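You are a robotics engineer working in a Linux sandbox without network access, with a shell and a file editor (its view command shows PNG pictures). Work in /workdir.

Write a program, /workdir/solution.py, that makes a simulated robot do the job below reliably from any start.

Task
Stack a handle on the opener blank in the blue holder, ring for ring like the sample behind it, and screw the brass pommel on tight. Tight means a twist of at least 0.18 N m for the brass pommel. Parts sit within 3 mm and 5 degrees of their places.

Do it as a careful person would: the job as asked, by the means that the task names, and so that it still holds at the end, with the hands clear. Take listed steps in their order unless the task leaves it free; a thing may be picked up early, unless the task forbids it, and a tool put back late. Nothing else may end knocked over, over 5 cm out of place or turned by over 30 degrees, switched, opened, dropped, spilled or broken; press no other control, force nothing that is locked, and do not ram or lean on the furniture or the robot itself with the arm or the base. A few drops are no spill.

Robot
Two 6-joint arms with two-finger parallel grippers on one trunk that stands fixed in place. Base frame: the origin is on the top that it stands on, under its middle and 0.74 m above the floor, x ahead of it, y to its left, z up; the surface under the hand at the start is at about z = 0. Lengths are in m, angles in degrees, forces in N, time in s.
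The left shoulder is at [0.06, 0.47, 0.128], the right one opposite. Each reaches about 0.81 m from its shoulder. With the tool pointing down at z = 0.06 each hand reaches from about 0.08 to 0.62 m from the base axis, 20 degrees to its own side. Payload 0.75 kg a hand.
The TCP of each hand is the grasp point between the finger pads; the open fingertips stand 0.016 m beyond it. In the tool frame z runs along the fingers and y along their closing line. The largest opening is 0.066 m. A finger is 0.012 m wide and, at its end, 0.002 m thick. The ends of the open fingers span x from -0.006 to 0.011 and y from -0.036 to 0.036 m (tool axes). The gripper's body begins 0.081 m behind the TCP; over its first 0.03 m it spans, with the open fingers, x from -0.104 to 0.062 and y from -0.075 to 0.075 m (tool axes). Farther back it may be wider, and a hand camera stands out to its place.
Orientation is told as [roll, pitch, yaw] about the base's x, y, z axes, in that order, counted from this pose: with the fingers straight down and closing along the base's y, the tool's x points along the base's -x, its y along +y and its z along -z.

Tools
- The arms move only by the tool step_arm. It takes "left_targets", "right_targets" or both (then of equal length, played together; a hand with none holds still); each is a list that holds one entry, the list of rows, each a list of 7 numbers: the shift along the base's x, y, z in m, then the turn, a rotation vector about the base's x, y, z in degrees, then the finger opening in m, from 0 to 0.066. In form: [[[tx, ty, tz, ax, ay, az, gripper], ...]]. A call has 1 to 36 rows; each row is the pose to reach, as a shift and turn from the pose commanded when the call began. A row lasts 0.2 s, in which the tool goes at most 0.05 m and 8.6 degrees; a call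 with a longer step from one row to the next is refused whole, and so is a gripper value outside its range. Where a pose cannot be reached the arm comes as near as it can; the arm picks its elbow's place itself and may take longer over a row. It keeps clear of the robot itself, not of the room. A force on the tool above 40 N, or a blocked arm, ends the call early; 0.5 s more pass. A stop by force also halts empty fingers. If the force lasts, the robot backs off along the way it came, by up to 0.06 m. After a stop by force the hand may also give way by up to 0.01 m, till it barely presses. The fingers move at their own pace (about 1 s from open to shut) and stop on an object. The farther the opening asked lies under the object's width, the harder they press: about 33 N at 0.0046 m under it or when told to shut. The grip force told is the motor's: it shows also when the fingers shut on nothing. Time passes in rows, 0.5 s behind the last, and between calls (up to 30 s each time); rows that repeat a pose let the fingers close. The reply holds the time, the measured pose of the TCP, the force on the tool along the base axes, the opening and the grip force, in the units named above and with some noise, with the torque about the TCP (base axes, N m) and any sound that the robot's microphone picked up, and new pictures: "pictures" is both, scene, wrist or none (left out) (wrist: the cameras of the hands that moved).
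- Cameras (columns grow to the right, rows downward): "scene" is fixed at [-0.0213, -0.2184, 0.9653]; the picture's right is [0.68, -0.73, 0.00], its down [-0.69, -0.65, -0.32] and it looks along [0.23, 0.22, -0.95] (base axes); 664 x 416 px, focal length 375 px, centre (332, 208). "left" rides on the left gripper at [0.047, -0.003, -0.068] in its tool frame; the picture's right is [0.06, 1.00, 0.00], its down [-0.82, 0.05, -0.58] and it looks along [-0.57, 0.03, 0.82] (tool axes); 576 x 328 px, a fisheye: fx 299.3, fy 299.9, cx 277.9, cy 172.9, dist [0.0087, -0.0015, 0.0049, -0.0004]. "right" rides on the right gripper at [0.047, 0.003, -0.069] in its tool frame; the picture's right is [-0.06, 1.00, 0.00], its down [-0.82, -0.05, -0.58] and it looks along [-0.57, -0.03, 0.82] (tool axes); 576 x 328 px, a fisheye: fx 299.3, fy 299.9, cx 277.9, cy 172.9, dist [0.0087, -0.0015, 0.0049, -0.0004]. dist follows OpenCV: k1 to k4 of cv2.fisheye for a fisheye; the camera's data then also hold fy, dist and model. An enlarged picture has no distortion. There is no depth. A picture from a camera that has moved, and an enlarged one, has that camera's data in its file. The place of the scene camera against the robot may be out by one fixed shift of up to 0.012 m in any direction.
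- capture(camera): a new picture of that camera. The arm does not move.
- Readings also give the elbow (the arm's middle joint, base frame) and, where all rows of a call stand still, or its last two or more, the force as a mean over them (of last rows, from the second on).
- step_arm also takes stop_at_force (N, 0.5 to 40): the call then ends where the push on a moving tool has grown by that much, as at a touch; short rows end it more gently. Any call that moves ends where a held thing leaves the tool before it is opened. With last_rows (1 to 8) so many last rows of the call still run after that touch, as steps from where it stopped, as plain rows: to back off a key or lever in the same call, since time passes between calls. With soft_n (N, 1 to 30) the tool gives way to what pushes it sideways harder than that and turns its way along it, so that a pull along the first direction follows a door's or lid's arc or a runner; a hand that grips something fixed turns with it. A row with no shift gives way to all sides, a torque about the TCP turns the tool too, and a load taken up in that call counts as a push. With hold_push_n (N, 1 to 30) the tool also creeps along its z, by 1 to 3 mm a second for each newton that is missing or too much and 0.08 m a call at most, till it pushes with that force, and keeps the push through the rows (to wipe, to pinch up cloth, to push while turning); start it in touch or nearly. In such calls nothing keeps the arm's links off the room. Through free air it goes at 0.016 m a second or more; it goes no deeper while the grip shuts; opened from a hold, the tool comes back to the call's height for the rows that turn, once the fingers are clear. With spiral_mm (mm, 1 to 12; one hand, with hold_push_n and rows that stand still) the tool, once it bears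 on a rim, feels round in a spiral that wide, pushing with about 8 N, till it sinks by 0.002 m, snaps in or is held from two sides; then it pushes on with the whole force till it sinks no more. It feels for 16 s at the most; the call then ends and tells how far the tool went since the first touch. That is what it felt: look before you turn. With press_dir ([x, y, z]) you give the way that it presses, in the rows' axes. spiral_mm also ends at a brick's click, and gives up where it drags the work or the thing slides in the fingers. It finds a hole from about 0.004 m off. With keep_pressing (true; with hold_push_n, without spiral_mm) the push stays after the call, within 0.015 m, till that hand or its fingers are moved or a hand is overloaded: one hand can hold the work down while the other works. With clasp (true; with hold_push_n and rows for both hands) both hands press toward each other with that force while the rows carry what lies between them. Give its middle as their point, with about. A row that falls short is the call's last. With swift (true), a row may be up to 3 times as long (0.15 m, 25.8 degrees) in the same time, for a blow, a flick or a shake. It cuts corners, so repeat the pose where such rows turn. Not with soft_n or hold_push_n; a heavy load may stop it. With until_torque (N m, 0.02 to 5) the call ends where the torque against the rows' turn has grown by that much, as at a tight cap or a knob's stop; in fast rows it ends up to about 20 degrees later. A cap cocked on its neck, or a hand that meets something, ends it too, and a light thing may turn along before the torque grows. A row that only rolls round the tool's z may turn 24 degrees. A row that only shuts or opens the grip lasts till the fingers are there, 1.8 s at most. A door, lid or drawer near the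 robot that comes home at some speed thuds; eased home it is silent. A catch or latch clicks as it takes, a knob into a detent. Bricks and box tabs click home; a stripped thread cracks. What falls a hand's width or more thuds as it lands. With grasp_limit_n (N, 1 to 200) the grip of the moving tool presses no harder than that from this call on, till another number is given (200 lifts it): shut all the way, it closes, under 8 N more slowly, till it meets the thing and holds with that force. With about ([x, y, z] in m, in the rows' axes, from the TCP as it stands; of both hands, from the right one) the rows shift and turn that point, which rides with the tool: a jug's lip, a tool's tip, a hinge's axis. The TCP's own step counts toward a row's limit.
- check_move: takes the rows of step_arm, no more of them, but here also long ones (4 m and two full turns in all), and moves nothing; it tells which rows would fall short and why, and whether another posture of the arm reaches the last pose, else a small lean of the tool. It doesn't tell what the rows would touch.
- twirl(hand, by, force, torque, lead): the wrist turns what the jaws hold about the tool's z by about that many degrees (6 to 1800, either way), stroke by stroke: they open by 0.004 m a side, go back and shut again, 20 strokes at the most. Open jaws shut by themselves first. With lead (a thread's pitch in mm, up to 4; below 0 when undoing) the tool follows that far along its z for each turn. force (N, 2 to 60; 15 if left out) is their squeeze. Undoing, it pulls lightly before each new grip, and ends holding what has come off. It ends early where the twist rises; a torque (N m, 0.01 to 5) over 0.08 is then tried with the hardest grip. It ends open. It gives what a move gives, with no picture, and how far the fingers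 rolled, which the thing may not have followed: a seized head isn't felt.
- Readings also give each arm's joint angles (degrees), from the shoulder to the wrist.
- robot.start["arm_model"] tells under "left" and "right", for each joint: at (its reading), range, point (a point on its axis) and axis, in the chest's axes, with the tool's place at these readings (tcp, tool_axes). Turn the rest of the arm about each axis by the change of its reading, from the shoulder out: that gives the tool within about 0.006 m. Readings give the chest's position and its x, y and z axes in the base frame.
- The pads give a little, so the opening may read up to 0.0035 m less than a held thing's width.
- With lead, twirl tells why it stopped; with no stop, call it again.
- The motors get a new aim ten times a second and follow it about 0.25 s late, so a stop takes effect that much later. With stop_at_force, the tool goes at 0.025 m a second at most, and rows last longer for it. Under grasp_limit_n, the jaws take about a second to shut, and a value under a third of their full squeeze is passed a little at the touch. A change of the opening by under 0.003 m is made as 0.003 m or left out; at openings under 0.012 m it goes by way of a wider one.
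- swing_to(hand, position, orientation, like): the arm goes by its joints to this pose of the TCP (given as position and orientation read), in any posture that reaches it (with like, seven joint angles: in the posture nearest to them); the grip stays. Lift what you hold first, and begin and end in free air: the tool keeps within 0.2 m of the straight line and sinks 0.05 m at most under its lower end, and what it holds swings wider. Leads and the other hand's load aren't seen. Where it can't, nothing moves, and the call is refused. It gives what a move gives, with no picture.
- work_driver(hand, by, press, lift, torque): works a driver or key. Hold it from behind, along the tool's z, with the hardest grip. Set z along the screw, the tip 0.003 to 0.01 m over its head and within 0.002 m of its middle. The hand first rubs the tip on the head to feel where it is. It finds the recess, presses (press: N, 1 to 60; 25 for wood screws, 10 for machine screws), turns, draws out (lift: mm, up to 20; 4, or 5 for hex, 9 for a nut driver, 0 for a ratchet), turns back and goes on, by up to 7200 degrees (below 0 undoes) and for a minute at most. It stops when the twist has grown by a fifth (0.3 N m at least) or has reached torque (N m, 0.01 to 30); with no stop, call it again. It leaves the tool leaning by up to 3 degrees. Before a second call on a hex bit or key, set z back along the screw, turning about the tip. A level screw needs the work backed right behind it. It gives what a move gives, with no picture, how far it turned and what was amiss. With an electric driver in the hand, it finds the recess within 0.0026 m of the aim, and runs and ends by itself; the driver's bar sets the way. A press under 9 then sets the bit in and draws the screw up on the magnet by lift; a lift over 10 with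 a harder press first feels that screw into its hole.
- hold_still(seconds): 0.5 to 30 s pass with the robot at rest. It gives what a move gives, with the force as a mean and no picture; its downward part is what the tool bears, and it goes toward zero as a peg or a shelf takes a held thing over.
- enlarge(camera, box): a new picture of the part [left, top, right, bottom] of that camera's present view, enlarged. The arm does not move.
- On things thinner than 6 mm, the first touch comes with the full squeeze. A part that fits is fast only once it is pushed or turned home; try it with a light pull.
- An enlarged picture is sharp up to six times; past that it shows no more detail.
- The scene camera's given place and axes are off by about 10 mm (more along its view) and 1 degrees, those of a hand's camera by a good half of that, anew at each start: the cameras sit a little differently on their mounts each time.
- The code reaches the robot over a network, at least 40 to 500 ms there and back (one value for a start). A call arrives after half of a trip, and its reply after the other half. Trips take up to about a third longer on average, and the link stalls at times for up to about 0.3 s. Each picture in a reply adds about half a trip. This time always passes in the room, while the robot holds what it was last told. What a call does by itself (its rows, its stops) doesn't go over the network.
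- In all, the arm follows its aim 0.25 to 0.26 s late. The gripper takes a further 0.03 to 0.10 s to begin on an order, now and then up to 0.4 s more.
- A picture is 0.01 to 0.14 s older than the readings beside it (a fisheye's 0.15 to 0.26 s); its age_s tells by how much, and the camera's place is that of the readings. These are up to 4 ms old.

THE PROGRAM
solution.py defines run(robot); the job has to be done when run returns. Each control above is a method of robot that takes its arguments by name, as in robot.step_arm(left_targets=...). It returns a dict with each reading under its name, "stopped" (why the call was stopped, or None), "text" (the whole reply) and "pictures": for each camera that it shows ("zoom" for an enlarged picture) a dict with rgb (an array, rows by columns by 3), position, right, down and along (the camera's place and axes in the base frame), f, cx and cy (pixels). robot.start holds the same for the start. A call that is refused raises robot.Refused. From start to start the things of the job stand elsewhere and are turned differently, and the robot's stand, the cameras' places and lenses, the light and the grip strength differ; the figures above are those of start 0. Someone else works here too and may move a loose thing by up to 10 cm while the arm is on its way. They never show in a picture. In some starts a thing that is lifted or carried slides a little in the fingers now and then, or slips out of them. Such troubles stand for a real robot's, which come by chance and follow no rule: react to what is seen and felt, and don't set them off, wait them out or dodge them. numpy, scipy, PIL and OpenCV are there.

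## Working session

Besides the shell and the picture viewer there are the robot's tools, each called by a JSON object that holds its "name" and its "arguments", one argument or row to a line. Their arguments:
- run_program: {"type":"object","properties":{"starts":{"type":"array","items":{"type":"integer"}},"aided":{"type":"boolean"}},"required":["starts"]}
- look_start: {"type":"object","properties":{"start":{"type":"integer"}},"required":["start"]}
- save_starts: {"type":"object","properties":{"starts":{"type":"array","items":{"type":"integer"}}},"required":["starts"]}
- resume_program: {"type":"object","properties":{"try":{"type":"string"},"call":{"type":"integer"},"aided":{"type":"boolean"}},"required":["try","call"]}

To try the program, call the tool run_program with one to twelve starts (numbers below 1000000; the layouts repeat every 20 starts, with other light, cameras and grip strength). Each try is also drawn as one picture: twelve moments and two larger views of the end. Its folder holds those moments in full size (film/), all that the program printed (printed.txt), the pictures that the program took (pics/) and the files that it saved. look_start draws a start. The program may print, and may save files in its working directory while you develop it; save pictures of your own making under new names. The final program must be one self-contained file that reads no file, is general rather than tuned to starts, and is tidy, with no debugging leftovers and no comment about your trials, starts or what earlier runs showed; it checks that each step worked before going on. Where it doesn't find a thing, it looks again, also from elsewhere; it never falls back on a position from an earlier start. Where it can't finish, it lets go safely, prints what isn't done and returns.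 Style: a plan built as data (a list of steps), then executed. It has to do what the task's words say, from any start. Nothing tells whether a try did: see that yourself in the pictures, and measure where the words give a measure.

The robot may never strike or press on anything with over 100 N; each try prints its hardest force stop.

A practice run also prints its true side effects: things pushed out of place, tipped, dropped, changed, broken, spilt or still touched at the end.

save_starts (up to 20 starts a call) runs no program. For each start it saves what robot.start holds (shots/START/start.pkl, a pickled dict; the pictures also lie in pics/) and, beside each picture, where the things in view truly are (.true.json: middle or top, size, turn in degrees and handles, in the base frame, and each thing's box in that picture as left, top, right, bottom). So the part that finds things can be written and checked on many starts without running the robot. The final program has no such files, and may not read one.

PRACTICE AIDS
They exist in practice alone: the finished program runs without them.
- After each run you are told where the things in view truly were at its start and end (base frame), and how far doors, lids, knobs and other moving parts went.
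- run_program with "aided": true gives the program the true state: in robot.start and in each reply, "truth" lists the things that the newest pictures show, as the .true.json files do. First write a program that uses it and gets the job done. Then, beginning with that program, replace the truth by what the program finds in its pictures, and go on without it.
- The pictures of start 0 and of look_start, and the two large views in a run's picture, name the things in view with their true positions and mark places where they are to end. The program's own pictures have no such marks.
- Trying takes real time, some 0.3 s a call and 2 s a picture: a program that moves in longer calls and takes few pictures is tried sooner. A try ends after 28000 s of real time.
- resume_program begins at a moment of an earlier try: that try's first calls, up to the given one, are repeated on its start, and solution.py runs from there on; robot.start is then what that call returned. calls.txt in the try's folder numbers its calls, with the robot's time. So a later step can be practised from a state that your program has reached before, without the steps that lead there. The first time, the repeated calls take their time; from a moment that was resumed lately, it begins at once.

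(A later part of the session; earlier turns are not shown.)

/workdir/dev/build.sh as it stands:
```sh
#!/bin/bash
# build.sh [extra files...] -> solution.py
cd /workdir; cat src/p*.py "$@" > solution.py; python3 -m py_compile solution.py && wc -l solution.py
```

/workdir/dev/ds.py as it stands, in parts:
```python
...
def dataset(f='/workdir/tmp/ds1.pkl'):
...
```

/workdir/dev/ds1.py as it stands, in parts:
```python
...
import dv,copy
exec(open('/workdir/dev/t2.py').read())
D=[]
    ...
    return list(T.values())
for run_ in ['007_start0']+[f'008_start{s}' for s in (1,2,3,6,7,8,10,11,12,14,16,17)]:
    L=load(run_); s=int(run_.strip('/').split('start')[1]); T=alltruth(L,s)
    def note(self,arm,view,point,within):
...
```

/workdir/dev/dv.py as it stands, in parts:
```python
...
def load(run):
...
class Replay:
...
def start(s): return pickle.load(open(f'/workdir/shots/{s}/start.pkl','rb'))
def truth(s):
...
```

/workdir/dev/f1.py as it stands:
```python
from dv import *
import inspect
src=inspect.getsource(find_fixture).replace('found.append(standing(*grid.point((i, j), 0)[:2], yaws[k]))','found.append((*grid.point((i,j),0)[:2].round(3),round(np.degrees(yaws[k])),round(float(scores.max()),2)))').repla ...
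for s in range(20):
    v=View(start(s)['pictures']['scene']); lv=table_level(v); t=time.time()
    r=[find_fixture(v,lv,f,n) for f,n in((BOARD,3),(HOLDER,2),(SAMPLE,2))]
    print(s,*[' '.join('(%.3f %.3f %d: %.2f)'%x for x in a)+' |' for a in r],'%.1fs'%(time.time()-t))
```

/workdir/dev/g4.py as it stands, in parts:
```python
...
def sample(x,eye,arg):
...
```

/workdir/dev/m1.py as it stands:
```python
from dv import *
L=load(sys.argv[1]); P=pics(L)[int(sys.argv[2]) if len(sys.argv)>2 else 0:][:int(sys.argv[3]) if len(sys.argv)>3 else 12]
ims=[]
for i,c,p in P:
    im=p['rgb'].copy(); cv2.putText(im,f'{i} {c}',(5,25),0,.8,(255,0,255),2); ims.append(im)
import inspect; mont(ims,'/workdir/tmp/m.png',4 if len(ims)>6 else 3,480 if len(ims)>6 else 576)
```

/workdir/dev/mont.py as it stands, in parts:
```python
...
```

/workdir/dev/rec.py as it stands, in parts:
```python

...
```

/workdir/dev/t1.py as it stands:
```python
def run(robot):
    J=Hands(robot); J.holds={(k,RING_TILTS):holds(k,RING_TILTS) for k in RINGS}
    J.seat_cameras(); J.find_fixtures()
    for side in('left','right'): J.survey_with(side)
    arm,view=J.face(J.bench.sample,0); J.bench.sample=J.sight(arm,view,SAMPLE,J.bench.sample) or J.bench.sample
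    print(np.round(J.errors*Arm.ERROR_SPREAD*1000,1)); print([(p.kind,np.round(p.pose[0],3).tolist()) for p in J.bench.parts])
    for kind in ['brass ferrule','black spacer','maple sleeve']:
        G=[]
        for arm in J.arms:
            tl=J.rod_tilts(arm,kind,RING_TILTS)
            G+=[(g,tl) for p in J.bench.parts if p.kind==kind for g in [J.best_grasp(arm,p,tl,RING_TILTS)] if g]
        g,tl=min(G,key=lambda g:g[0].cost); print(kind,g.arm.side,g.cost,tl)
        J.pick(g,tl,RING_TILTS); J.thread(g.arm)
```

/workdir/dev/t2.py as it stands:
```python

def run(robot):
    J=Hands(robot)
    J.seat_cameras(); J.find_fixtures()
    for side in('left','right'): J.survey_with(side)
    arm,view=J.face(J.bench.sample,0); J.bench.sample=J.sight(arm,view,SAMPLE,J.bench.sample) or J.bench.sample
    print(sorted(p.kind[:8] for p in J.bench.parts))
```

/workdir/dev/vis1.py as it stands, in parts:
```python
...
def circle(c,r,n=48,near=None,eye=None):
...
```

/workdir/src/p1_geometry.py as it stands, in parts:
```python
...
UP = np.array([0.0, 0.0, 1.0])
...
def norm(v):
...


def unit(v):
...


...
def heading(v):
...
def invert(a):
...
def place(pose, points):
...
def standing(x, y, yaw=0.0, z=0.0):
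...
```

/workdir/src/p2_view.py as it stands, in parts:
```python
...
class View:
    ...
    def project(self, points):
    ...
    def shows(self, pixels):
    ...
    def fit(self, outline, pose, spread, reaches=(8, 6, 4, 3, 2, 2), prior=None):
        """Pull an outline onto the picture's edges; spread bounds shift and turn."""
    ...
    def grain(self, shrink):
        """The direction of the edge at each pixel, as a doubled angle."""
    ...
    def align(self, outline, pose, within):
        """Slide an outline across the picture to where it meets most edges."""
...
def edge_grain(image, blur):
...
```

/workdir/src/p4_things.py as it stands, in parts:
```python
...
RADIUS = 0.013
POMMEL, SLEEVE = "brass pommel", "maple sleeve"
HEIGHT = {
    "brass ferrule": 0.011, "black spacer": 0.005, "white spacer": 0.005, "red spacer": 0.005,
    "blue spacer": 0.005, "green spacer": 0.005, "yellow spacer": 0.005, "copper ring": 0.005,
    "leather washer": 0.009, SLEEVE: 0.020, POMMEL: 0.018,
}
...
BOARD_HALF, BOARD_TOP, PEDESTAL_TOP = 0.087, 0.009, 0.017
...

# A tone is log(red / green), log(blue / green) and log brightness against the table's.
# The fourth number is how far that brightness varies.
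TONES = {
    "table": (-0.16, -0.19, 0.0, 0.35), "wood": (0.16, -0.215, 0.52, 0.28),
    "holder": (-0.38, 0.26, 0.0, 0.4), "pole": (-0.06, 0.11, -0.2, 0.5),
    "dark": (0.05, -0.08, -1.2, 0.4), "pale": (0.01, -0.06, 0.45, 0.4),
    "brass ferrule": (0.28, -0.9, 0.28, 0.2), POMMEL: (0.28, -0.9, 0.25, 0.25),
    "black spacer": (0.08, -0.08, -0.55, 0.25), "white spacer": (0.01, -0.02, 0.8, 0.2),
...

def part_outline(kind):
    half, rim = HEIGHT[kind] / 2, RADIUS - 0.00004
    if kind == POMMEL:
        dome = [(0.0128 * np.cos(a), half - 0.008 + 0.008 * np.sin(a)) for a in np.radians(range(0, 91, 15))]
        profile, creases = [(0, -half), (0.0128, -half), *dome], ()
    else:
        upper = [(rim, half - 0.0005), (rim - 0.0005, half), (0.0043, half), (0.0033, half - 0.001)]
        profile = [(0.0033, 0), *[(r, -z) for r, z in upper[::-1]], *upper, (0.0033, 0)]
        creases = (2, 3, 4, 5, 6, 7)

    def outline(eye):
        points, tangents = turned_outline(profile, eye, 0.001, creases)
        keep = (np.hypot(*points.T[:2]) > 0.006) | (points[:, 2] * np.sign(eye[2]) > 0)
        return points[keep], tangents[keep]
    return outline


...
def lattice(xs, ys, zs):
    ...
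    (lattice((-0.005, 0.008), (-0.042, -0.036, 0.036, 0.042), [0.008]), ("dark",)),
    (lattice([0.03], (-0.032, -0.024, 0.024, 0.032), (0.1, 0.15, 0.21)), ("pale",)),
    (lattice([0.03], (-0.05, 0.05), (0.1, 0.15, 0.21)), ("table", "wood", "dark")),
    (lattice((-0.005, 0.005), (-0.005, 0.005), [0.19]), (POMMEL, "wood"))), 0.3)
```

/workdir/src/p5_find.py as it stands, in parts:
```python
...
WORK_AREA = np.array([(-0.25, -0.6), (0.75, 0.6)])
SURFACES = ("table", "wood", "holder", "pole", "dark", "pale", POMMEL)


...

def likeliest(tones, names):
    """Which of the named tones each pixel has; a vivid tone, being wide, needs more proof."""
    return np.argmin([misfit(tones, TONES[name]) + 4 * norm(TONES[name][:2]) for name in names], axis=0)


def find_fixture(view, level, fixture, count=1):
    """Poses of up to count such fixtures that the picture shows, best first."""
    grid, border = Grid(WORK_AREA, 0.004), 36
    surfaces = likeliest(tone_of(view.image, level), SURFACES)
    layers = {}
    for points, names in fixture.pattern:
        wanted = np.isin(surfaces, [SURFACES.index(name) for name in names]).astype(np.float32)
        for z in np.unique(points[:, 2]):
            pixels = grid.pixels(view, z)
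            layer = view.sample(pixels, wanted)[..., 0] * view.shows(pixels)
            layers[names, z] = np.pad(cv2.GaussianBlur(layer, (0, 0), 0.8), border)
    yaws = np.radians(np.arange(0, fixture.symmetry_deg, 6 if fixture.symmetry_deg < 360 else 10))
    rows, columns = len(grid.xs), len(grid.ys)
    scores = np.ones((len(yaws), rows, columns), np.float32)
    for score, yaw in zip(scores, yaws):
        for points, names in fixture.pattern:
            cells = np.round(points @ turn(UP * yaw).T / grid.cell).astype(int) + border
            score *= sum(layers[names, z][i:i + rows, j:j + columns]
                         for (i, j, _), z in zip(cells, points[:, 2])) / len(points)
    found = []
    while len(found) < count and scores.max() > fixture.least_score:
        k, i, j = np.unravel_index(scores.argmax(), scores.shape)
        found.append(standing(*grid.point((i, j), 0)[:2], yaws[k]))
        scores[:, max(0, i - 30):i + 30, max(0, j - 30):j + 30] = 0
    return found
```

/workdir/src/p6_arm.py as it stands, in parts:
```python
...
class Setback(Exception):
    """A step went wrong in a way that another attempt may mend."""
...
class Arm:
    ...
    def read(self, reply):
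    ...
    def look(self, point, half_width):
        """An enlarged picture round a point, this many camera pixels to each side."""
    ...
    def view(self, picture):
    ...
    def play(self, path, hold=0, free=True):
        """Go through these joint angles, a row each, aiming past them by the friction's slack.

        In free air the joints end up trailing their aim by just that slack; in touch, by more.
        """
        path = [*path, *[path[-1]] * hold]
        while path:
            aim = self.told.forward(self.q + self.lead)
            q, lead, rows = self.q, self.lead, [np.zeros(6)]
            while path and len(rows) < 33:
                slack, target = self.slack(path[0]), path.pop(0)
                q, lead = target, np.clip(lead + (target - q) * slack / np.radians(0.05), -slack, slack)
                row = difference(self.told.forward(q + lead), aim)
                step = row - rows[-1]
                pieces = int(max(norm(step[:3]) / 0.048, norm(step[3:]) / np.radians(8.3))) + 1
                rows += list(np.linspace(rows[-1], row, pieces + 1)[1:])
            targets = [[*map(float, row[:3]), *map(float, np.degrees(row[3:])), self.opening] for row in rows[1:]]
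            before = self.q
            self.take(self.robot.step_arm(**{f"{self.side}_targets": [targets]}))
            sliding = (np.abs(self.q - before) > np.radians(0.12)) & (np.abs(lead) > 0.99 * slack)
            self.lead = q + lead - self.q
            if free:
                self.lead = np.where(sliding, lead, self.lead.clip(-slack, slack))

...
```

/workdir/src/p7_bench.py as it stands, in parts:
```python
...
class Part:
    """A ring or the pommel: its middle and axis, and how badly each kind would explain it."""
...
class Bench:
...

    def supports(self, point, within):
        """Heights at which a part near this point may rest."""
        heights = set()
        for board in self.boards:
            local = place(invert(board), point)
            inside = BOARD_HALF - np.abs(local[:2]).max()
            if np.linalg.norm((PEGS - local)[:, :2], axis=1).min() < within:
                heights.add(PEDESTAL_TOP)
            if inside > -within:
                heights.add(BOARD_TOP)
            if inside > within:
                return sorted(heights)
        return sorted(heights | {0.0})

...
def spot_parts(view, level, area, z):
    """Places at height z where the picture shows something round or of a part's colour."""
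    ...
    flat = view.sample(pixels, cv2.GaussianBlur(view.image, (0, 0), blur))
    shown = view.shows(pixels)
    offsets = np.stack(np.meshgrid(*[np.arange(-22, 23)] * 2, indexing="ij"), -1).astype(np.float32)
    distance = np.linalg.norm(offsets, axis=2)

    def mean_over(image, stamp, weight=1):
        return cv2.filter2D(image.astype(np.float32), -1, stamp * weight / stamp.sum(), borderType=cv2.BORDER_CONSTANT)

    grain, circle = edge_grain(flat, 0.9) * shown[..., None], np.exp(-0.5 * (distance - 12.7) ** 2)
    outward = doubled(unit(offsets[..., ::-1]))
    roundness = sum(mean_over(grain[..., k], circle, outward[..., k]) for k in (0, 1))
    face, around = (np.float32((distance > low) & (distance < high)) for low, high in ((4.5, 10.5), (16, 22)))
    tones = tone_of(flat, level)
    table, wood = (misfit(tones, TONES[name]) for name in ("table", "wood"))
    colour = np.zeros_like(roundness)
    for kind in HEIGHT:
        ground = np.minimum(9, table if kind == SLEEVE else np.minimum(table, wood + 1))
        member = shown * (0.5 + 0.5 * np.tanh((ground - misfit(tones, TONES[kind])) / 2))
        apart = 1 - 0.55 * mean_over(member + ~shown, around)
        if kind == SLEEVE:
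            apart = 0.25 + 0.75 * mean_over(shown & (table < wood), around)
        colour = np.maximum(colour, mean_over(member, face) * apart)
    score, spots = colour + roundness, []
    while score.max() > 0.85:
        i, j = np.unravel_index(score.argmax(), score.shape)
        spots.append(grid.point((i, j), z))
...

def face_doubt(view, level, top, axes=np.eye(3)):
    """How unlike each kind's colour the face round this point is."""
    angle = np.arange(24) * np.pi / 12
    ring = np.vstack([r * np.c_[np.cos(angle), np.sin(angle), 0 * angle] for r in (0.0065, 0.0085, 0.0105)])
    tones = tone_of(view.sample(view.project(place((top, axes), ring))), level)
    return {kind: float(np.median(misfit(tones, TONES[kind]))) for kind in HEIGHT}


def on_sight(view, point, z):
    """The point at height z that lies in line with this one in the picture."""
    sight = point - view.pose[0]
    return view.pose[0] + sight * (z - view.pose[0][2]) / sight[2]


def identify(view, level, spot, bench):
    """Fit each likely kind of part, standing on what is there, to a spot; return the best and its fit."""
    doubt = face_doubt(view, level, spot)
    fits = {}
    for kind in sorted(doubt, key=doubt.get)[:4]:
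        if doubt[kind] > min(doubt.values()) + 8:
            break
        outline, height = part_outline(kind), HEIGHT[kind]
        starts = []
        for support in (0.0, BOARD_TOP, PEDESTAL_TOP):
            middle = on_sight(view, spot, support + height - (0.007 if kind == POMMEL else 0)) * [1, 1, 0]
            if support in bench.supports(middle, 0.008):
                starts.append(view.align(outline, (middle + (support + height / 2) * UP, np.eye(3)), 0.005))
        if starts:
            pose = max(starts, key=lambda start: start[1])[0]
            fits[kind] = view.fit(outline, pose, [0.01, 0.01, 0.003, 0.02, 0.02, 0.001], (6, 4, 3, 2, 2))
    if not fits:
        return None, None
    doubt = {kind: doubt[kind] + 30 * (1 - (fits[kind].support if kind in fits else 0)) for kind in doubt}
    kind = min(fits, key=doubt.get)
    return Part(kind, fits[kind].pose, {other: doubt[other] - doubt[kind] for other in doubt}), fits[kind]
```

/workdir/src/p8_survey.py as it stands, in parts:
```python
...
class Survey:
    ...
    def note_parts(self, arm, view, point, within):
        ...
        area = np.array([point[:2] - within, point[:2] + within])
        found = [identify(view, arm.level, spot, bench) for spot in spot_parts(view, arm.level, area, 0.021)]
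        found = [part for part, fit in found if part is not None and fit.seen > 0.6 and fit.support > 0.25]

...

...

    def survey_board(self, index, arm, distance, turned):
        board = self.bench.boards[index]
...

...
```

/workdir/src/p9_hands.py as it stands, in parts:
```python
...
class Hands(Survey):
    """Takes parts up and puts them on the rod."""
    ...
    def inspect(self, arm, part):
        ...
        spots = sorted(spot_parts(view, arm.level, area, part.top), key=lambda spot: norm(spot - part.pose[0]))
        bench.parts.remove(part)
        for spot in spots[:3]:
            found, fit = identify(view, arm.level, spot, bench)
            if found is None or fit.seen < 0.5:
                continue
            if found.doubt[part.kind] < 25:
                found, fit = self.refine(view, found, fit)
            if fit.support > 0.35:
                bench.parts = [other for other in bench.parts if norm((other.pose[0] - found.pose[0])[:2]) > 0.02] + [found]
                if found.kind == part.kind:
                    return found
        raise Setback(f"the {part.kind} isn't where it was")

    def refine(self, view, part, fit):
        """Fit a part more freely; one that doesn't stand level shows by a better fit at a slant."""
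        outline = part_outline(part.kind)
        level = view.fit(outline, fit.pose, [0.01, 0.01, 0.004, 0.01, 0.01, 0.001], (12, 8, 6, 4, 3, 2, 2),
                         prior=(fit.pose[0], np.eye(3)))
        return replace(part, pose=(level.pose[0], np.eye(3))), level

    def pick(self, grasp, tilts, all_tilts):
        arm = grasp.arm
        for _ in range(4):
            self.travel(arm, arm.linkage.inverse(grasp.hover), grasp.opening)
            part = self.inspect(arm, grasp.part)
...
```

```bash
cd /workdir; python3 - <<'E'
p='src/p4_things.py'; s=open(p).read()
a=s.index('# A tone is log'); b=s.index('def part_outline')
s=s[:a]+'''# A tone is a hue in degrees, a saturation and a log brightness against the table's.
# Each surface has a range of each: glare makes it paler and brighter.
ANY_HUE = (-60, 300)
SURFACES = {
    "table": ((80, 150), (0.11, 0.3), (-0.4, 0.25)),
    "wood": ((27, 37), (0.2, 0.45), (0.4, 0.8)),
    "holder": ((203, 213), (0.35, 0.65), (-0.3, 0.4)),
    "brass": ((35, 42), (0.5, 0.95), (0.1, 0.65)),
    "pale": (ANY_HUE, (0, 0.13), (0.05, 1)),
    "grey": (ANY_HUE, (0, 0.1), (-0.8, -0.1)),
    "dark": (ANY_HUE, (0, 0.3), (-3, -1.05)),
}
FACES = {
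    "brass ferrule": ((35, 40), (0.1, 0.92), (0.33, 0.8)),
    "black spacer": (ANY_HUE, (0, 0.25), (-1.1, -0.15)),
    "white spacer": (ANY_HUE, (0, 0.12), (0.58, 0.9)),
    "red spacer": ((3, 10), (0.42, 0.95), (0.48, 0.8)),
    "blue spacer": ((211, 218), (0.35, 0.85), (0.35, 0.62)),
    "green spacer": ((112, 130), (0.24, 0.6), (0.28, 0.5)),
    "yellow spacer": ((38, 42), (0.45, 0.8), (0.62, 0.9)),
    "copper ring": ((19, 25), (0.12, 0.85), (0.4, 0.86)),
    "leather washer": ((19, 24), (0.5, 0.76), (-0.1, 0.3)),
    SLEEVE: ((30, 35), (0.2, 0.4), (0.52, 0.8)),
    POMMEL: ((35, 40), (0.52, 0.85), (0.28, 0.65)),
}
FLANKS = {
    "brass ferrule": ((34, 40), (0.8, 0.95), (0.2, 0.6)),
    "black spacer": ((25, 40), (0.1, 0.62), (-1.3, -0.6)),
    "white spacer": ((25, 40), (0.05, 0.32), (0.15, 0.7)),
    "red spacer": ((6, 13), (0.75, 0.95), (-0.35, 0.5)),
    "blue spacer": ((212, 227), (0.3, 0.85), (-0.6, 0.35)),
    "green spacer": ((82, 120), (0.48, 0.72), (-0.8, 0.2)),
    "yellow spacer": ((38, 42), (0.62, 0.84), (0.35, 0.75)),
    "copper ring": ((21, 27), (0.62, 0.86), (0.2, 0.62)),
    "leather washer": ((21, 26), (0.64, 0.84), (-0.95, -0.05)),
    SLEEVE: ((32, 38), (0.42, 0.7), (-0.45, 0.6)),
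    POMMEL: ((35, 48), (0.7, 0.95), (-0.5, 0.55)),
}


def tone_of(rgb, level):
    hsv = cv2.cvtColor(np.float32(rgb).reshape(-1, 1, 3) + 4, cv2.COLOR_RGB2HSV).reshape(np.shape(rgb))
    return np.stack([(hsv[..., 0] + 60) % 360 - 60, hsv[..., 1], np.log(hsv[..., 2].clip(1)) - level], -1)


def outside(values, low, high):
    return np.abs(values - np.clip(values, low, high))


def misfit(tones, ranges):
    """How far these tones lie outside a surface's ranges; the hue of a pale tone says little."""
    hue, saturation, brightness = (outside(tones[..., k], *ranges[k]) for k in range(3))
    hue = np.radians(np.minimum(hue, 70)) * tones[..., 1]
    return (hue / 0.03) ** 2 + (saturation / 0.05) ** 2 + (brightness / 0.1) ** 2


def table_level(view):
    """Log brightness of the table top in a wide picture."""
    tones = tone_of(view.image[::3, ::3], 0)
    green = (np.abs(tones[..., 0] - 130) < 50) & (tones[..., 1] > 0.08)
    return float(np.median(tones[green if green.any() else ~green][:, 2]))


'''+s[b:]
s=s.replace('(POMMEL, "wood"))), 0.3)','("brass", "wood"))), 0.3)')
open(p,'w').write(s)
p='src/p5_find.py'; s=open(p).read()
s=s.replace('SURFACES = ("table", "wood", "holder", "pole", "dark", "pale", POMMEL)\n','')
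a=s.index('def likeliest'); b=s.index('def find_fixture')
s=s[:a]+s[b:]
s=s.replace('''    surfaces = likeliest(tone_of(view.image, level), SURFACES)
''','''    tones = tone_of(view.image, level)
    surfaces = np.argmin([misfit(tones, ranges) for ranges in SURFACES.values()], axis=0)
''').replace('[SURFACES.index(name) for name in names]','[list(SURFACES).index(name) for name in names]')
open(p,'w').write(s)
p='src/p7_bench.py'; s=open(p).read()
s=s.replace('misfit(tones, TONES[name]) for name','misfit(tones, SURFACES[name]) for name').replace('(ground - misfit(tones, TONES[kind]))','(ground - misfit(tones, FACES[kind]))')
a=s.index('def face_doubt'); b=s.index('def on_sight')
s=s[:a]+'''def circle(radius, z=0.0):
    angle = np.arange(24) * np.pi / 12
    return np.c_[radius * np.cos(angle), radius * np.sin(angle), np.full(24, z)]


def tone_at(view, level, pose, points):
    """The middling tone of those of these points of a body that the picture shows."""
    pixels = view.project(place(pose, points))
    shown = view.shows(pixels)
    return tone_of(np.median(view.sample(pixels)[shown if shown.any() else ~shown], axis=0), level)


def face_tone(view, level, pose, z):
    return tone_at(view, level, pose, np.vstack([circle(radius, z) for radius in (0.0065, 0.0085, 0.0105)]))


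def colour_doubt(view, level, kind, pose):
    """How unlike this kind's the face, the hole and the flank of a part at this pose look."""
    height, eye = HEIGHT[kind], place(invert(pose), view.pose[0])
    top = np.sign(eye[2]) * height * (0.35 if kind == POMMEL else 0.5)
    face = face_tone(view, level, pose, top)
    hole = min(tone_at(view, level, pose, circle(radius, top))[2] for radius in (0.0015, 0.0022, 0.0028, 0.0034))
    shade = (-0.1, 9) if kind == POMMEL else (-9, -0.8) if height > 0.01 else (-9, 9 if "black" in kind else -0.25)
    wall = np.vstack([circle(RADIUS, share * height) for share in (-0.2, 0, 0.2)])
    flank = tone_at(view, level, pose, wall[wall[:, :2] @ unit(eye[:2]) > 0.7 * RADIUS])
    slant, scale = abs(unit(eye)[2]), view.scale(pose[0])
    return (min(1, 2 * slant) * (min(misfit(face, FACES[kind]), 25) + min((outside(hole - face[2], *shade) / 0.1) ** 2, 9))
            + min(1, np.sqrt(1 - slant ** 2) * height * scale / 4) ** 2 * min(misfit(flank, FLANKS[kind]), 16))


'''+s[b:]
a=s.index('def identify')
s=s[:a]+'''def identify(view, level, spot, bench):
    """Fit each likely kind of part, standing on what is there, to a spot; return the best and its fit."""
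    face = face_tone(view, level, (spot, np.eye(3)), 0)
    fits, doubt = {}, dict.fromkeys(HEIGHT, 40.0)
    for kind in sorted(HEIGHT, key=lambda kind: misfit(face, FACES[kind]))[:5]:
        outline, height = part_outline(kind), HEIGHT[kind]
        starts = []
        for support in (0.0, BOARD_TOP, PEDESTAL_TOP):
            middle = on_sight(view, spot, support + height - (0.007 if kind == POMMEL else 0)) * [1, 1, 0]
            if support in bench.supports(middle, 0.008):
                starts.append(view.align(outline, (middle + (support + height / 2) * UP, np.eye(3)), 0.005))
        if starts and misfit(face, FACES[kind]) < 25:
            pose = max(starts, key=lambda start: start[1])[0]
            fits[kind] = fit = view.fit(outline, pose, [0.01, 0.01, 0.003, 0.02, 0.02, 0.001], (6, 4, 3, 2, 2))
            usual = 0.92 if kind == POMMEL else 0.82
            doubt[kind] = colour_doubt(view, level, kind, fit.pose) + 30 * (usual - fit.support)
    if not fits:
        return None, None
    kind = min(fits, key=doubt.get)
    return Part(kind, fits[kind].pose, doubt), fits[kind]
'''
s=s.replace("grain, circle = edge_grain(flat, 0.9) * shown[..., None], np.exp","grain, band = edge_grain(flat, 0.9) * shown[..., None], np.exp").replace("mean_over(grain[..., k], circle, outward","mean_over(grain[..., k], band, outward")
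open(p,'w').write(s)
E
cd dev; python3 f1.py | cut -c1-170
cat > ds5.py <<'E'
from ds import *
D=dataset(); R=[]; t0=time.time()
for n,d in enumerate(D):
    v=d['view']; lv=table_level(v); b=d['bench']; pt=d['point']
    b.boards=[standing(*pt[:2],np.radians(heading(B[1][:,0]))) if norm(B[0]-pt)<.1 else B for B in b.boards]
    T=[t for t in d['T'] if t['name'] in HEIGHT]; C=np.array([t['centre'] for t in T]); hit=set()
    for spot in spot_parts(v,lv,np.array([pt[:2]-.2,pt[:2]+.2]),.021):
        p,f=identify(v,lv,spot,b)
        if p is None or f.seen<.6: continue
        e=np.linalg.norm((C-p.pose[0])[:,:2],axis=1); j=e.argmin(); tk=T[j]['name'] if e[j]<.022 else None
        if tk: hit.add(j)
        o=sorted(p.doubt.values()); R.append((n,d['s'],tk,p.kind,round(o[0],1),round(o[1]-o[0],1),round(f.support,2),p.pose[0].round(3)))
    for j,t in enumerate(T):
        c=C[j]
        if j not in hit and np.abs(c[:2]-pt[:2]).max()<.18 and v.shows(v.project(c+lattice((-.02,.02),(-.02,.02),[0]))).all(): print('missed',n,d['s'],t['name'],c)
print((time.time()-t0)/len(D),'s per view')
good=[r for r in R if r[2]==r[3]]
print(len(good),'doubt',np.percentile([r[4] for r in good],[50,90,99,100]),'margin',np.percentile([r[5] for r in good],[0,2,10]),'sup',np.percentile([r[6] for r in good],[0,2,10]))
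for r in R:
    if r[2]!=r[3] and r[4]<14: print(*r)
print(sum(r[2] is None for r in R),'false')
E
python3 ds5.py
```

```text
0 (0.182 -0.236 12: 0.57) (0.398 0.160 36: 0.44) | (0.258 -0.020 0: 0.81) (0.338 0.240 72: 0.14) | (0.466 -0.140 10: 0.42) | 0.2s
1 (0.074 -0.224 6: 0.95) (0.186 0.196 30: 0.79) (0.626 -0.292 12: 0.23) | (0.190 0.220 72: 0.14) | (0.306 -0.112 0: 0.60) | 0.2s
2 (0.126 0.172 0: 0.91) (0.186 -0.240 0: 0.89) | (0.222 -0.016 0: 0.79) (0.106 0.268 18: 0.14) | (0.434 -0.148 0: 0.73) | 0.2s
3 (0.218 0.108 18: 0.90) (0.234 -0.288 72: 0.29) | (0.298 -0.120 0: 0.75) (0.166 0.188 72: 0.15) | (0.514 -0.248 0: 0.36) | 0.2s
4 (0.298 -0.200 18: 0.85) (0.314 0.236 36: 0.85) (-0.066 0.232 48: 0.12) | (0.310 0.024 0: 0.70) (0.250 0.316 72: 0.13) | (0.522 -0.104 0: 0.67) | 0.2s
5 (0.274 -0.196 30: 0.82) (0.294 0.216 84: 0.62) (-0.158 -0.432 84: 0.18) | (0.246 0.008 0: 0.75) (0.266 0.296 42: 0.14) | (0.454 -0.120 0: 0.85) | 0.2s
6 (0.118 -0.208 60: 0.94) (0.146 0.180 78: 0.91) (0.666 -0.384 48: 0.13) | (0.182 -0.048 0: 0.78) (0.142 0.280 48: 0.16) | (0.394 -0.180 0: 0.46) | 0.2s
7 (0.182 -0.148 30: 0.93) (0.118 0.236 18: 0.92) | (0.142 0.084 0: 0.77) (0.110 0.252 30: 0.15) | (0.354 -0.044 0: 0.89) | 0.2s
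8 (0.246 -0.192 30: 0.88) (0.174 0.184 0: 0.70) (0.674 0.228 54: 0.12) | (0.190 0.020 174: 0.22) (0.158 0.280 48: 0.15) | (0.394 -0.108 0: 0.92) | 0.2s
9 (0.342 0.204 54: 0.79) (0.202 -0.204 6: 0.72) | (0.258 0.020 0: 0.77) (0.422 0.240 66: 0.15) | (0.466 -0.112 0: 0.28) (0.018 -0.476 50: 0.13) | 0.2s
10 (0.190 -0.220 36: 0.96) (0.134 0.236 12: 0.90) | (0.178 0.008 0: 0.77) (0.214 -0.228 30: 0.15) | (-0.034 0.140 180: 0.55) | 0.3s
11 (0.386 0.120 72: 0.65) (0.342 -0.232 84: 0.57) | (0.282 -0.040 0: 0.70) (0.394 0.128 162: 0.14) | (0.502 -0.176 0: 0.36) | 0.2s
12 (0.330 0.248 30: 0.94) (0.302 -0.144 0: 0.89) | (0.298 0.052 0: 0.81) (0.314 0.256 30: 0.16) | (0.510 -0.076 0: 0.83) | 0.2s
13 (0.246 -0.128 0: 0.93) (0.182 0.264 60: 0.93) (0.666 -0.436 0: 0.12) | (0.202 0.056 0: 0.76) (0.250 0.296 42: 0.15) | (0.410 -0.076 0: 0.88) | 0.2s
14 (0.182 0.232 36: 0.97) (0.254 -0.168 12: 0.93) | (0.254 0.044 0: 0.76) (-0.138 -0.368 0: 0.15) | (0.466 -0.084 0: 0.72) | 0.2s
15 (0.254 -0.176 6: 0.90) (0.158 0.196 72: 0.87) | (0.222 -0.012 0: 0.76) (0.158 0.288 48: 0.14) | (0.434 -0.140 0: 0.79) | 0.2s
16 (0.374 0.160 18: 0.47) (0.166 -0.188 78: 0.37) | (0.206 -0.012 0: 0.74) (0.386 0.244 132: 0.14) |  | 0.3s
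17 (0.286 -0.060 78: 0.93) (0.310 0.328 54: 0.87) (-0.150 0.352 60: 0.15) | (0.266 0.104 0: 0.72) (0.386 0.360 42: 0.15) | (0.470 -0.032 0: 0.91) | 0.2s
18 (0.118 0.196 18: 0.94) (0.230 -0.240 12: 0.91) (0.666 0.260 0: 0.12) | (0.202 -0.012 0: 0.76) (0.070 0.276 72: 0.14) | (0.414 -0.144 0: 0.85) | 0.2s
19 (0.150 -0.196 84: 0.92) (0.122 0.180 60: 0.92) (0.662 -0.504 0: 0.12) | (0.206 -0.008 0: 0.77) (0.154 0.276 150: 0.14) | (0.414 -0.140 0: 0.80) | 0.2s
0.7644674686285166 s per view
421 doubt [ 0.7   3.   19.22 31.6 ] margin [0.5  2.24 4.9 ] sup [0.32  0.684 0.75 ]
8 2 None red spacer -0.1 40.1 0.82 [0.059 0.106 0.016]
19 6 yellow spacer maple sleeve 3.9 1.8 0.77 [ 0.156 -0.285  0.013]
26 8 None white spacer 7.4 9.5 0.58 [ 0.327 -0.08   0.003]
46 16 leather washer copper ring 4.8 2.1 0.68 [ 0.097 -0.222  0.018]
46 16 leather washer copper ring 2.7 0.0 0.81 [ 0.23  -0.124  0.023]
183 false
```

```bash
cd /workdir; python3 - <<'E'
p='src/p4_things.py'; s=open(p).read()
s=s.replace('(0.1, 0.15, 0.21)), ("pale",)),','(0.1, 0.15, 0.21)), ("pale", "grey")),')
open(p,'w').write(s)
p='src/p6_arm.py'; s=open(p).read()
s=s.replace("while path and len(rows) < 33:","while path and len(rows) < 32 and norm(rows[-1][3:]) < 2.5:")
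open(p,'w').write(s)
p='src/p7_bench.py'; s=open(p).read()
s=s.replace('''    if not fits:
        return None, None
    kind = min(fits, key=doubt.get)
    return Part(kind, fits[kind].pose, doubt), fits[kind]
''','''    kind = min(doubt, key=doubt.get)
    return Part(kind, fits[kind].pose, doubt) if doubt[kind] < 13 and fits[kind].seen > 0.6 else None
''').replace("return the best and its fit.","return the best, or None.")
s=s.replace('''    def supports(self, point, within):''','''    def note(self, part):
        """Add a part that was seen, together with what earlier looks at that place showed."""
        for known in [known for known in self.parts if norm((known.pose[0] - part.pose[0])[:2]) < 0.022]:
            self.parts.remove(known)
            least = min(known.doubt.values())
            part.doubt = {kind: doubt + 0.7 * min(known.doubt[kind] - least, 12) for kind, doubt in part.doubt.items()}
        part.kind = min(part.doubt, key=part.doubt.get)
        self.parts.append(part)

    def supports(self, point, within):''')
open(p,'w').write(s)
p='src/p8_survey.py'; s=open(p).read()
a=s.index("        found = [identify(view"); b=s.index("    def survey_board")
s=s[:a]+'''        earlier = list(bench.parts)
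        for spot in spot_parts(view, arm.level, area, 0.021):
            part = identify(view, arm.level, spot, bench)
            if part is not None:
                bench.note(part)
        for part in [part for part in earlier if part in bench.parts]:
            round_it = view.project(part.pose[0] + lattice((-0.018, 0.018), (-0.018, 0.018), [0]))
            if view.shows(round_it).all() and np.abs(part.pose[0] - point)[:2].max() < within - 0.015:
                bench.parts.remove(part)

'''+s[b:]
open(p,'w').write(s)
p='src/p9_hands.py'; s=open(p).read()
a=s.index("        bench.parts.remove(part)\n        for spot in spots"); b=s.index("    def pick")
s=s[:a]+'''        for spot in spots[:3]:
            found = identify(view, arm.level, spot, bench)
            if found is not None:
                bench.note(found)
                if found.kind == part.kind:
                    found.pose = self.refine(view, found)
                    break
        else:
            found = None
        if part in bench.parts:
            bench.parts.remove(part)
        if found is None:
            raise Setback(f"the {part.kind} isn't where it was")
        return found

    def refine(self, view, part):
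        """Fit a part more freely; one that doesn't stand level shows by a better fit at a slant."""
        outline = part_outline(part.kind)
        level = view.fit(outline, part.pose, [0.01, 0.01, 0.004, 0.01, 0.01, 0.001], (12, 8, 6, 4, 3, 2, 2),
                         prior=(part.pose[0], np.eye(3)))
        return level.pose[0], np.eye(3)

'''+s[b:]
open(p,'w').write(s)
E
cd dev; python3 f1.py | cut -d'|' -f3 | tr '\n' ' '; cat > r2.py <<'E'
from dv import *
from collections import Counter
exec(open('/workdir/dev/t2.py').read().replace("print(sorted(p.kind[:8] for p in J.bench.parts))","pass").replace("J=Hands(robot)","global J; J=Hands(robot)"))
want=Counter({'brass ferrule':1,'black spacer':2,'white spacer':2,'red spacer':1,'blue spacer':1,'green spacer':1,'yellow spacer':1,'copper ring':2,'leather washer':4,SLEEVE:1,POMMEL:1})
for r in ['007_start0']+[f'008_start{s}' for s in (1,2,3,6,7,8,10,11,12,14,16,17)]:
    L=load(r)
    try: run(Replay(L))
    except (End,Exception) as e: print(repr(e))
    got=Counter(p.kind for p in J.bench.parts); T=[t for t in truth(int(r.split('start')[1])) if t['name'] in HEIGHT]
    E=np.array([min(((p.pose[0]-t['centre']) for t in T),key=norm) for p in J.bench.parts]); E=E[np.linalg.norm(E,axis=1)<.03]
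    print(r,'missing',dict(want-got),'extra',dict(got-want),'err',np.abs(E).max(0),'margin',round(min(np.diff(sorted(p.doubt.values()))[0] for p in J.bench.parts),1))
E
python3 r2.py
```

```text
 (0.466 -0.140 10: 0.42)   (0.306 -0.112 0: 0.75)   (0.434 -0.148 0: 0.74)   (0.514 -0.248 0: 0.36)   (0.522 -0.104 0: 0.68)   (0.454 -0.120 0: 0.85)   (0.394 -0.180 0: 0.74)   (0.354 -0.044 0: 0.89)   (0.394 -0.108 0: 0.92)   (0.466 -0.112 0: 0.37) (0.038 -0.492 20: 0.18)   (-0.030 0.136 180: 0.81)   (0.502 -0.176 0: 0.38) (0.694 -0.224 100: 0.16)   (0.510 -0.076 0: 0.83)   (0.410 -0.076 0: 0.88)   (0.466 -0.084 0: 0.74)   (0.434 -0.140 0: 0.80)      (0.470 -0.032 0: 0.91)   (0.414 -0.144 0: 0.85)   (0.414 -0.140 0: 0.81)  007_start0 missing {} extra {} err [0.0073 0.0058 0.0049] margin 8.4
008_start1 missing {'maple sleeve': 1} extra {} err [0.0069 0.0045 0.007 ] margin 5.6
008_start2 missing {'maple sleeve': 1} extra {} err [0.013  0.01   0.0069] margin 6.4
008_start3 missing {'leather washer': 1} extra {} err [0.0159 0.0045 0.0059] margin 11.8
008_start6 missing {'maple sleeve': 1} extra {} err [0.0043 0.0038 0.0072] margin 6.6
008_start7 missing {} extra {} err [0.0047 0.0096 0.0068] margin 8.4
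008_start8 missing {} extra {'white spacer': 1} err [0.0087 0.0047 0.0069] margin 8.3
Refused('the rows must be a list of 1 to 36 entries')
008_start10 missing {} extra {} err [0.0069 0.0049 0.0044] margin 2.4
008_start11 missing {} extra {} err [0.0062 0.0037 0.003 ] margin 10.0
008_start12 missing {} extra {} err [0.0079 0.0099 0.0081] margin 9.3
008_start14 missing {'maple sleeve': 1} extra {} err [0.0123 0.0115 0.0063] margin 11.6
Setback('the left arm fell short of its goal')Traceback (most recent call last):
  File "/workdir/dev/r2.py", line 10, in <module>
    E=np.array([min(((p.pose[0]-t['centre']) for t in T),key=norm) for p in J.bench.parts]); E=E[np.linalg.norm(E,axis=1)<.03]
                                                                                                 ~~~~~~~~~~~~~~^^^^^^^^^^
    return sqrt(add.reduce(s, axis=axis, keepdims=keepdims))
                ~~~~~~~~~~^^^^^^^^^^^^^^^^^^^^^^^^^^^^^^^^^
numpy.exceptions.AxisError: axis 1 is out of bounds for array of dimension 1
```

```bash
cd /workdir; sed -i "s/    print(np.round(J.errors.*//" dev/t1.py; sed -i "s/for kind in \['brass ferrule','black spacer','maple sleeve'\]/for kind in ['brass ferrule','black spacer','leather washer','copper ring','maple sleeve']/" dev/t1.py; dev/build.sh dev/t1.py dev/rec.py
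```

```text
1485 solution.py
```

{"name": "run_program", "arguments": {
  "starts": [0,7],
  "aided": true
}}

```text
start 0: the program ran to its end; ended at 45 s after 21 calls; force stops 0; side effects: none; picture: runs/009_start0/film.png
truly, at the start (base frame, m): brass ferrule middle [0.398, 0.182, 0.023], turned -57.0 degrees; black spacer middle [0.1, -0.171, 0.02], turned -80.0 degrees; red spacer middle [0.381, 0.102, 0.02], turned -57.0 degrees; white spacer middle [0.177, -0.275, 0.02], turned -80.0 degrees; leather washer middle [0.416, 0.262, 0.022], turned -57.0 degrees; leather washer middle [0.12, -0.285, 0.022], turned -80.0 degrees; copper ring middle [0.318, 0.199, 0.02], turned -57.0 degrees; maple sleeve middle [0.263, -0.173, 0.01], turned 101.0 degrees; copper ring middle [0.157, -0.161, 0.02], turned -80.0 degrees; leather washer middle [0.478, 0.164, 0.022], turned -57.0 degrees; leather washer middle [0.214, -0.151, 0.022], turned -80.0 degrees; white spacer middle [0.11, -0.228, 0.02], turned -80.0 degrees; blue spacer middle [0.367, 0.231, 0.02], turned -57.0 degrees; black spacer middle [0.447, 0.213, 0.02], turned -57.0 degrees; brass pommel middle [0.155, -0.233, 0.022], turned 95.0 degrees; opener blank middle [0.25, 0.0, 0.1], turned -90.0 degrees
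truly, at the end (base frame, m): brass ferrule middle [0.398, 0.182, 0.023], turned -57.0 degrees; black spacer middle [0.1, -0.171, 0.02], turned -80.0 degrees; red spacer middle [0.381, 0.102, 0.02], turned -57.0 degrees; white spacer middle [0.177, -0.275, 0.02], turned -80.0 degrees; leather washer middle [0.416, 0.262, 0.022], turned -57.0 degrees; leather washer middle [0.12, -0.285, 0.022], turned -80.0 degrees; copper ring middle [0.318, 0.199, 0.02], turned -57.0 degrees; maple sleeve middle [0.263, -0.173, 0.01], turned 101.0 degrees; copper ring middle [0.157, -0.161, 0.02], turned -80.0 degrees; leather washer middle [0.478, 0.164, 0.022], turned -57.0 degrees; leather washer middle [0.214, -0.151, 0.022], turned -80.0 degrees; white spacer middle [0.11, -0.228, 0.02], turned -80.0 degrees; blue spacer middle [0.367, 0.231, 0.02], turned -57.0 degrees; black spacer middle [0.447, 0.213, 0.02], turned -57.0 degrees; brass pommel middle [0.155, -0.233, 0.022], turned 95.0 degrees; left ring board middle [0.398, 0.182, 0.011], turned -57.0 degrees
brass ferrule left 0.000623041637792312 [20, 26, 32, 38, 45]
Traceback (most recent call last):
  File "solution.py", line 1483, in run
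    try: _run(r)
         ~~~~^^^
  File "solution.py", line 1467, in run
    J.pick(g,tl,RING_TILTS); J.thread(g.arm)
    ~~~~~~^^^^^^^^^^^^^^^^^
  File "solution.py", line 1349, in pick
    part = self.inspect(arm, grasp.part)
  File "solution.py", line 1335, in inspect
    raise Setback(f"the {part.kind} isn't where it was")
<run_path>.Setback: the brass ferrule isn't where it was

start 7: the program ran to its end; ended at 131 s after 74 calls; force stops 0; side effects: none; picture: runs/009_start7/film.png
truly, at the start (base frame, m): brass ferrule middle [0.123, 0.253, 0.023], turned -71.0 degrees; black spacer middle [0.108, -0.114, 0.02], turned -60.0 degrees; red spacer middle [0.087, 0.179, 0.02], turned -71.0 degrees; white spacer middle [0.216, -0.186, 0.02], turned -60.0 degrees; leather washer middle [0.159, 0.326, 0.022], turned -71.0 degrees; leather washer middle [0.165, -0.215, 0.022], turned -60.0 degrees; copper ring middle [0.049, 0.289, 0.02], turned -71.0 degrees; maple sleeve middle [0.319, 0.198, 0.01], turned -10.0 degrees; copper ring middle [0.158, -0.085, 0.02], turned -60.0 degrees; leather washer middle [0.197, 0.217, 0.022], turned -71.0 degrees; leather washer middle [0.208, -0.056, 0.022], turned -60.0 degrees; white spacer middle [0.137, -0.164, 0.02], turned -60.0 degrees; blue spacer middle [0.104, 0.308, 0.02], turned -71.0 degrees; black spacer middle [0.178, 0.272, 0.02], turned -71.0 degrees; brass pommel middle [0.237, -0.223, 0.009], turned -119.0 degrees; opener blank middle [0.15, 0.1, 0.1], turned -90.0 degrees
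truly, at the end (base frame, m): brass ferrule middle [0.15, 0.1, 0.082], turned -83.0 degrees; black spacer middle [0.108, -0.113, 0.02], turned -60.0 degrees; red spacer middle [0.088, 0.18, 0.02], turned -71.0 degrees; white spacer middle [0.216, -0.185, 0.02], turned -60.0 degrees; leather washer middle [0.159, 0.327, 0.022], turned -71.0 degrees; leather washer middle [0.166, -0.213, 0.022], turned -60.0 degrees; copper ring middle [0.05, 0.289, 0.02], turned -71.0 degrees; maple sleeve middle [0.319, 0.198, 0.01], turned -10.0 degrees; copper ring middle [0.161, -0.061, 0.012], turned -72.0 degrees; leather washer middle [0.197, 0.218, 0.022], turned -71.0 degrees; leather washer middle [0.15, 0.1, 0.097], turned -68.0 degrees; white spacer middle [0.137, -0.163, 0.02], turned -60.0 degrees; blue spacer middle [0.104, 0.308, 0.02], turned -71.0 degrees; black spacer middle [0.15, 0.1, 0.09], turned -90.0 degrees; brass pommel middle [0.237, -0.223, 0.009], turned -119.0 degrees; opener blank middle [0.15, 0.1, 0.1], turned -90.0 degrees
brass ferrule left 0.002172852628504245 [20, 26, 32, 38, 45]
black spacer left 0.0015173922945308504 [20, 26, 32, 38, 45]
leather washer left 0.0007262980854034141 [20, 26, 32, 38, 45]
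copper ring left 2.120718369234909 [20, 26, 32, 38, 45]
Traceback (most recent call last):
  File "solution.py", line 1483, in run
    try: _run(r)
         ~~~~^^^
  File "solution.py", line 1467, in run
    J.pick(g,tl,RING_TILTS); J.thread(g.arm)
                             ~~~~~~~~^^^^^^^
  File "solution.py", line 1434, in thread
    axes = self.line_up(arm)
  File "solution.py", line 1420, in line_up
    self.travel(arm, arm.linkage.inverse(hover), hold=2)
    ~~~~~~~~~~~^^^^^^^^^^^^^^^^^^^^^^^^^^^^^^^^^^^^^^^^^
  File "solution.py", line 1032, in travel
    arm.play(best[1], hold, free=hold > 0)
    ~~~~~~~~^^^^^^^^^^^^^^^^^^^^^^^^^^^^^^
  File "solution.py", line 698, in play
    self.take(self.robot.step_arm(**{f"{self.side}_targets": [targets]}))
    ~~~~~~~~~^^^^^^^^^^^^^^^^^^^^^^^^^^^^^^^^^^^^^^^^^^^^^^^^^^^^^^^^^^^^
  File "solution.py", line 708, in take
    raise Setback(reply["stopped"])
<run_path>.Setback: stopped in row 4 (left hand): the held thing left the tool; the commanded pose is now the measured one
```

```bash
cd /workdir; python3 dev/m1.py 009_start7 11; cat > dev/lg.py <<'E'
from dv import *
L=load(sys.argv[1]); a=int(sys.argv[2]); b=int(sys.argv[3]) if len(sys.argv)>3 else 9999; side='left'
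for i,(n,k,r) in enumerate(L):
    for h in('left','right'):
        if h+'_targets' in k or k.get('hand')==h: side=h
    if not a<=i<=b: continue
    if 't' not in r or side+'_position' not in r: print(i,n,str(r.get('refused',''))); continue
    rows=k.get(side+'_targets',[[]])[0]
    print(i,n[:5],side[0],'%.1f'%r['t'],len(rows),np.round(np.array(r[side+'_position'])*1000,1),np.round(r[side+'_orientation']).astype(int),'F',np.round(r[side+'_contact_force']).astype(int),'gap %.1f g%.0f'%(r[side+'_finger_gap']*1000,r[side+'_gripper_force']),r['stopped'] or '',[x for x in r['text'].split('\n') if 'sound' in x.lower() or 'heard' in x.lower()])
E
python3 dev/lg.py 009_start7 18
```

```text
18 step_ r 42.3 15 [ 283.  -470.5  316.3] [ 1  0 -1] F [6 0 5] gap 65.9 g0  []
19 step_ l 45.9 14 [120.7 260.3  69.3] [  4 -20 -79] F [ 2 -5  1] gap 42.1 g0  []
20 enlarge 
21 step_ l 48.5 6 [124.5 249.3  35.5] [  3 -20 -78] F [-1  0  4] gap 42.1 g0  []
22 step_ l 49.4 1 [124.1 249.6  33.2] [  3 -20 -79] F [0 0 5] gap 42.1 g0  []
23 step_ l 50.8 1 [123.3 249.6  32.6] [  3 -20 -79] F [-1  1  6] gap 24.8 g23  []
24 step_ l 52.4 4 [125.5 248.2  63.9] [  3 -20 -78] F [ 0 -1 -6] gap 24.8 g23  []
25 step_ l 55.6 12 [160.7  91.5 219.9] [  4 -20 -78] F [-1  6 -4] gap 24.8 g23  []
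26 enlarge 
27 step_ l 57.9 5 [154.6  97.6 230.4] [  4 -20 -79] F [ 1 -3 -3] gap 24.8 g23  []
28 enlarge 
29 step_ l 59.9 4 [154.3  97.1 214.7] [  4 -20 -79] F [ 1 -1  3] gap 24.8 g23  []
30 step_ l 60.9 1 [153.7  98.1 211.4] [  4 -20 -79] F [-1 -1  2] gap 24.8 g23  []
31 step_ l 62.4 4 [153.7  97.9 203.1] [  4 -20 -79] F [-1  0  2] gap 24.8 g23  []
32 step_ l 65.0 9 [152.3  97.7 115.7] [  3 -19 -80] F [-2 -2  4] gap 24.8 g23  []
33 step_ l 66.5 1 [154.   99.1 113.2] [  3 -19 -80] F [ 0 -1  1] gap 40.0 g0  []
34 enlarge 
35 step_ l 68.1 2 [147.3 133.4 127.2] [  3 -20 -80] F [ 1 -6 -1] gap 40.0 g0  []
36 step_ l 70.5 7 [173.6 281.3  71.7] [  4 -22 -64] F [ 3 -4  1] gap 42.8 g0  []
37 enlarge 
38 step_ l 73.0 6 [179.1 268.9  35.5] [  3 -20 -64] F [-1  0  5] gap 42.8 g0  []
39 step_ l 74.0 1 [179.  268.8  33.8] [  3 -20 -64] F [ 0 -1  4] gap 42.8 g0  []
40 step_ l 75.3 1 [179.  268.6  33.2] [  3 -20 -65] F [-1  0  4] gap 24.5 g23  []
41 step_ l 76.9 4 [182.  268.9  63.8] [  4 -20 -64] F [ 0  0 -6] gap 24.5 g23  []
42 step_ l 80.2 12 [156.4  94.  225.2] [  4 -20 -78] F [1 0 2] gap 24.5 g23  []
43 enlarge 
44 step_ l 82.2 4 [155.   98.2 211.6] [  4 -19 -79] F [ 0 -2  3] gap 24.5 g23  []
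45 step_ l 83.8 4 [155.   97.4 204.9] [  4 -20 -79] F [ 0 -1  4] gap 24.5 g23  []
46 step_ l 86.4 9 [153.   96.7 117.9] [  4 -20 -80] F [-4  0  5] gap 24.5 g23  []
47 step_ l 87.8 1 [154.4  97.8 115.6] [  4 -20 -80] F [-1 -1  0] gap 40.3 g0  []
48 enlarge 
49 step_ l 89.4 2 [147.1 131.9 131.4] [  4 -20 -80] F [ 1 -6 -1] gap 40.3 g0  []
50 step_ l 94.7 14 [209.8 -50.8  57.6] [  4 -19 -77] F [ 0 -2  4] gap 40.3 g0  []
51 enlarge 
52 step_ l 96.9 4 [202.3 -61.8  36.9] [  4 -21 -78] F [-2  8  1] gap 40.3 g0  []
53 step_ l 97.8 1 [204.  -61.9  36.5] [  4 -20 -78] F [-3  9  0] gap 40.3 g0  []
54 step_ l 98.8 1 [205.5 -62.5  36.1] [  4 -21 -78] F [-1  1  3] gap 40.3 g0  []
55 step_ l 100.1 1 [205.6 -63.4  35.9] [  3 -21 -78] F [-1  2  4] gap 24.5 g23  []
56 step_ l 101.7 4 [207.1 -64.3  62.7] [  4 -21 -78] F [ 1  1 -4] gap 24.5 g23  []
57 step_ l 104.7 11 [157.   90.3 238.4] [  4 -21 -78] F [ 1 -7  3] gap 24.5 g23  []
58 enlarge 
59 step_ l 106.9 5 [154.   95.8 213.1] [  4 -20 -79] F [ 1 -1  3] gap 24.5 g23  []
60 step_ l 107.9 1 [154.8  95.4 216.4] [  4 -20 -79] F [-2  6 -3] gap 24.5 g23  []
61 step_ l 109.4 4 [154.7  95.2 206.6] [  4 -20 -79] F [0 0 4] gap 24.5 g23  []
62 step_ l 112.0 9 [153.2  95.3 117.2] [  4 -21 -80] F [-2 -2  3] gap 24.5 g23  []
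63 step_ l 113.0 1 [152.9  95.2 115.4] [  4 -20 -80] F [ 0 -2  1] gap 40.3 g0  []
64 enlarge 
65 step_ l 114.6 2 [146.2 129.6 130.9] [  4 -21 -80] F [ 0 -7  0] gap 40.3 g0  []
66 step_ l 120.4 14 [158.4 -80.5  56.6] [  4 -19 -83] F [-1  9  1] gap 40.3 g0  []
67 enlarge 
68 step_ l 122.6 4 [152.1 -76.5  68.2] [  4 -20 -84] F [  1 -11  -2] gap 40.3 g0  []
69 enlarge 
70 step_ l 125.0 5 [156.6 -87.6  38. ] [  4 -21 -84] F [-2  9  1] gap 40.3 g0  []
71 step_ l 125.9 1 [156.5 -88.4  37. ] [  4 -21 -84] F [-1  6  1] gap 40.3 g0  []
72 step_ l 127.3 1 [155.2 -89.   36.6] [  4 -21 -84] F [-1  6  0] gap 24.5 g23  []
73 step_ l 128.9 4 [155.8 -89.2  63.1] [  4 -20 -84] F [ 0  0 -4] gap 24.5 g22  []
74 step_ l 131.0 12 [161.1 -38.6 146.3] [  4 -20 -82] F [ 1 -2  1] gap 0.0 g16 stopped in row 4 (left hand): the held thing left the tool; the commanded pose is now the measured one []
```

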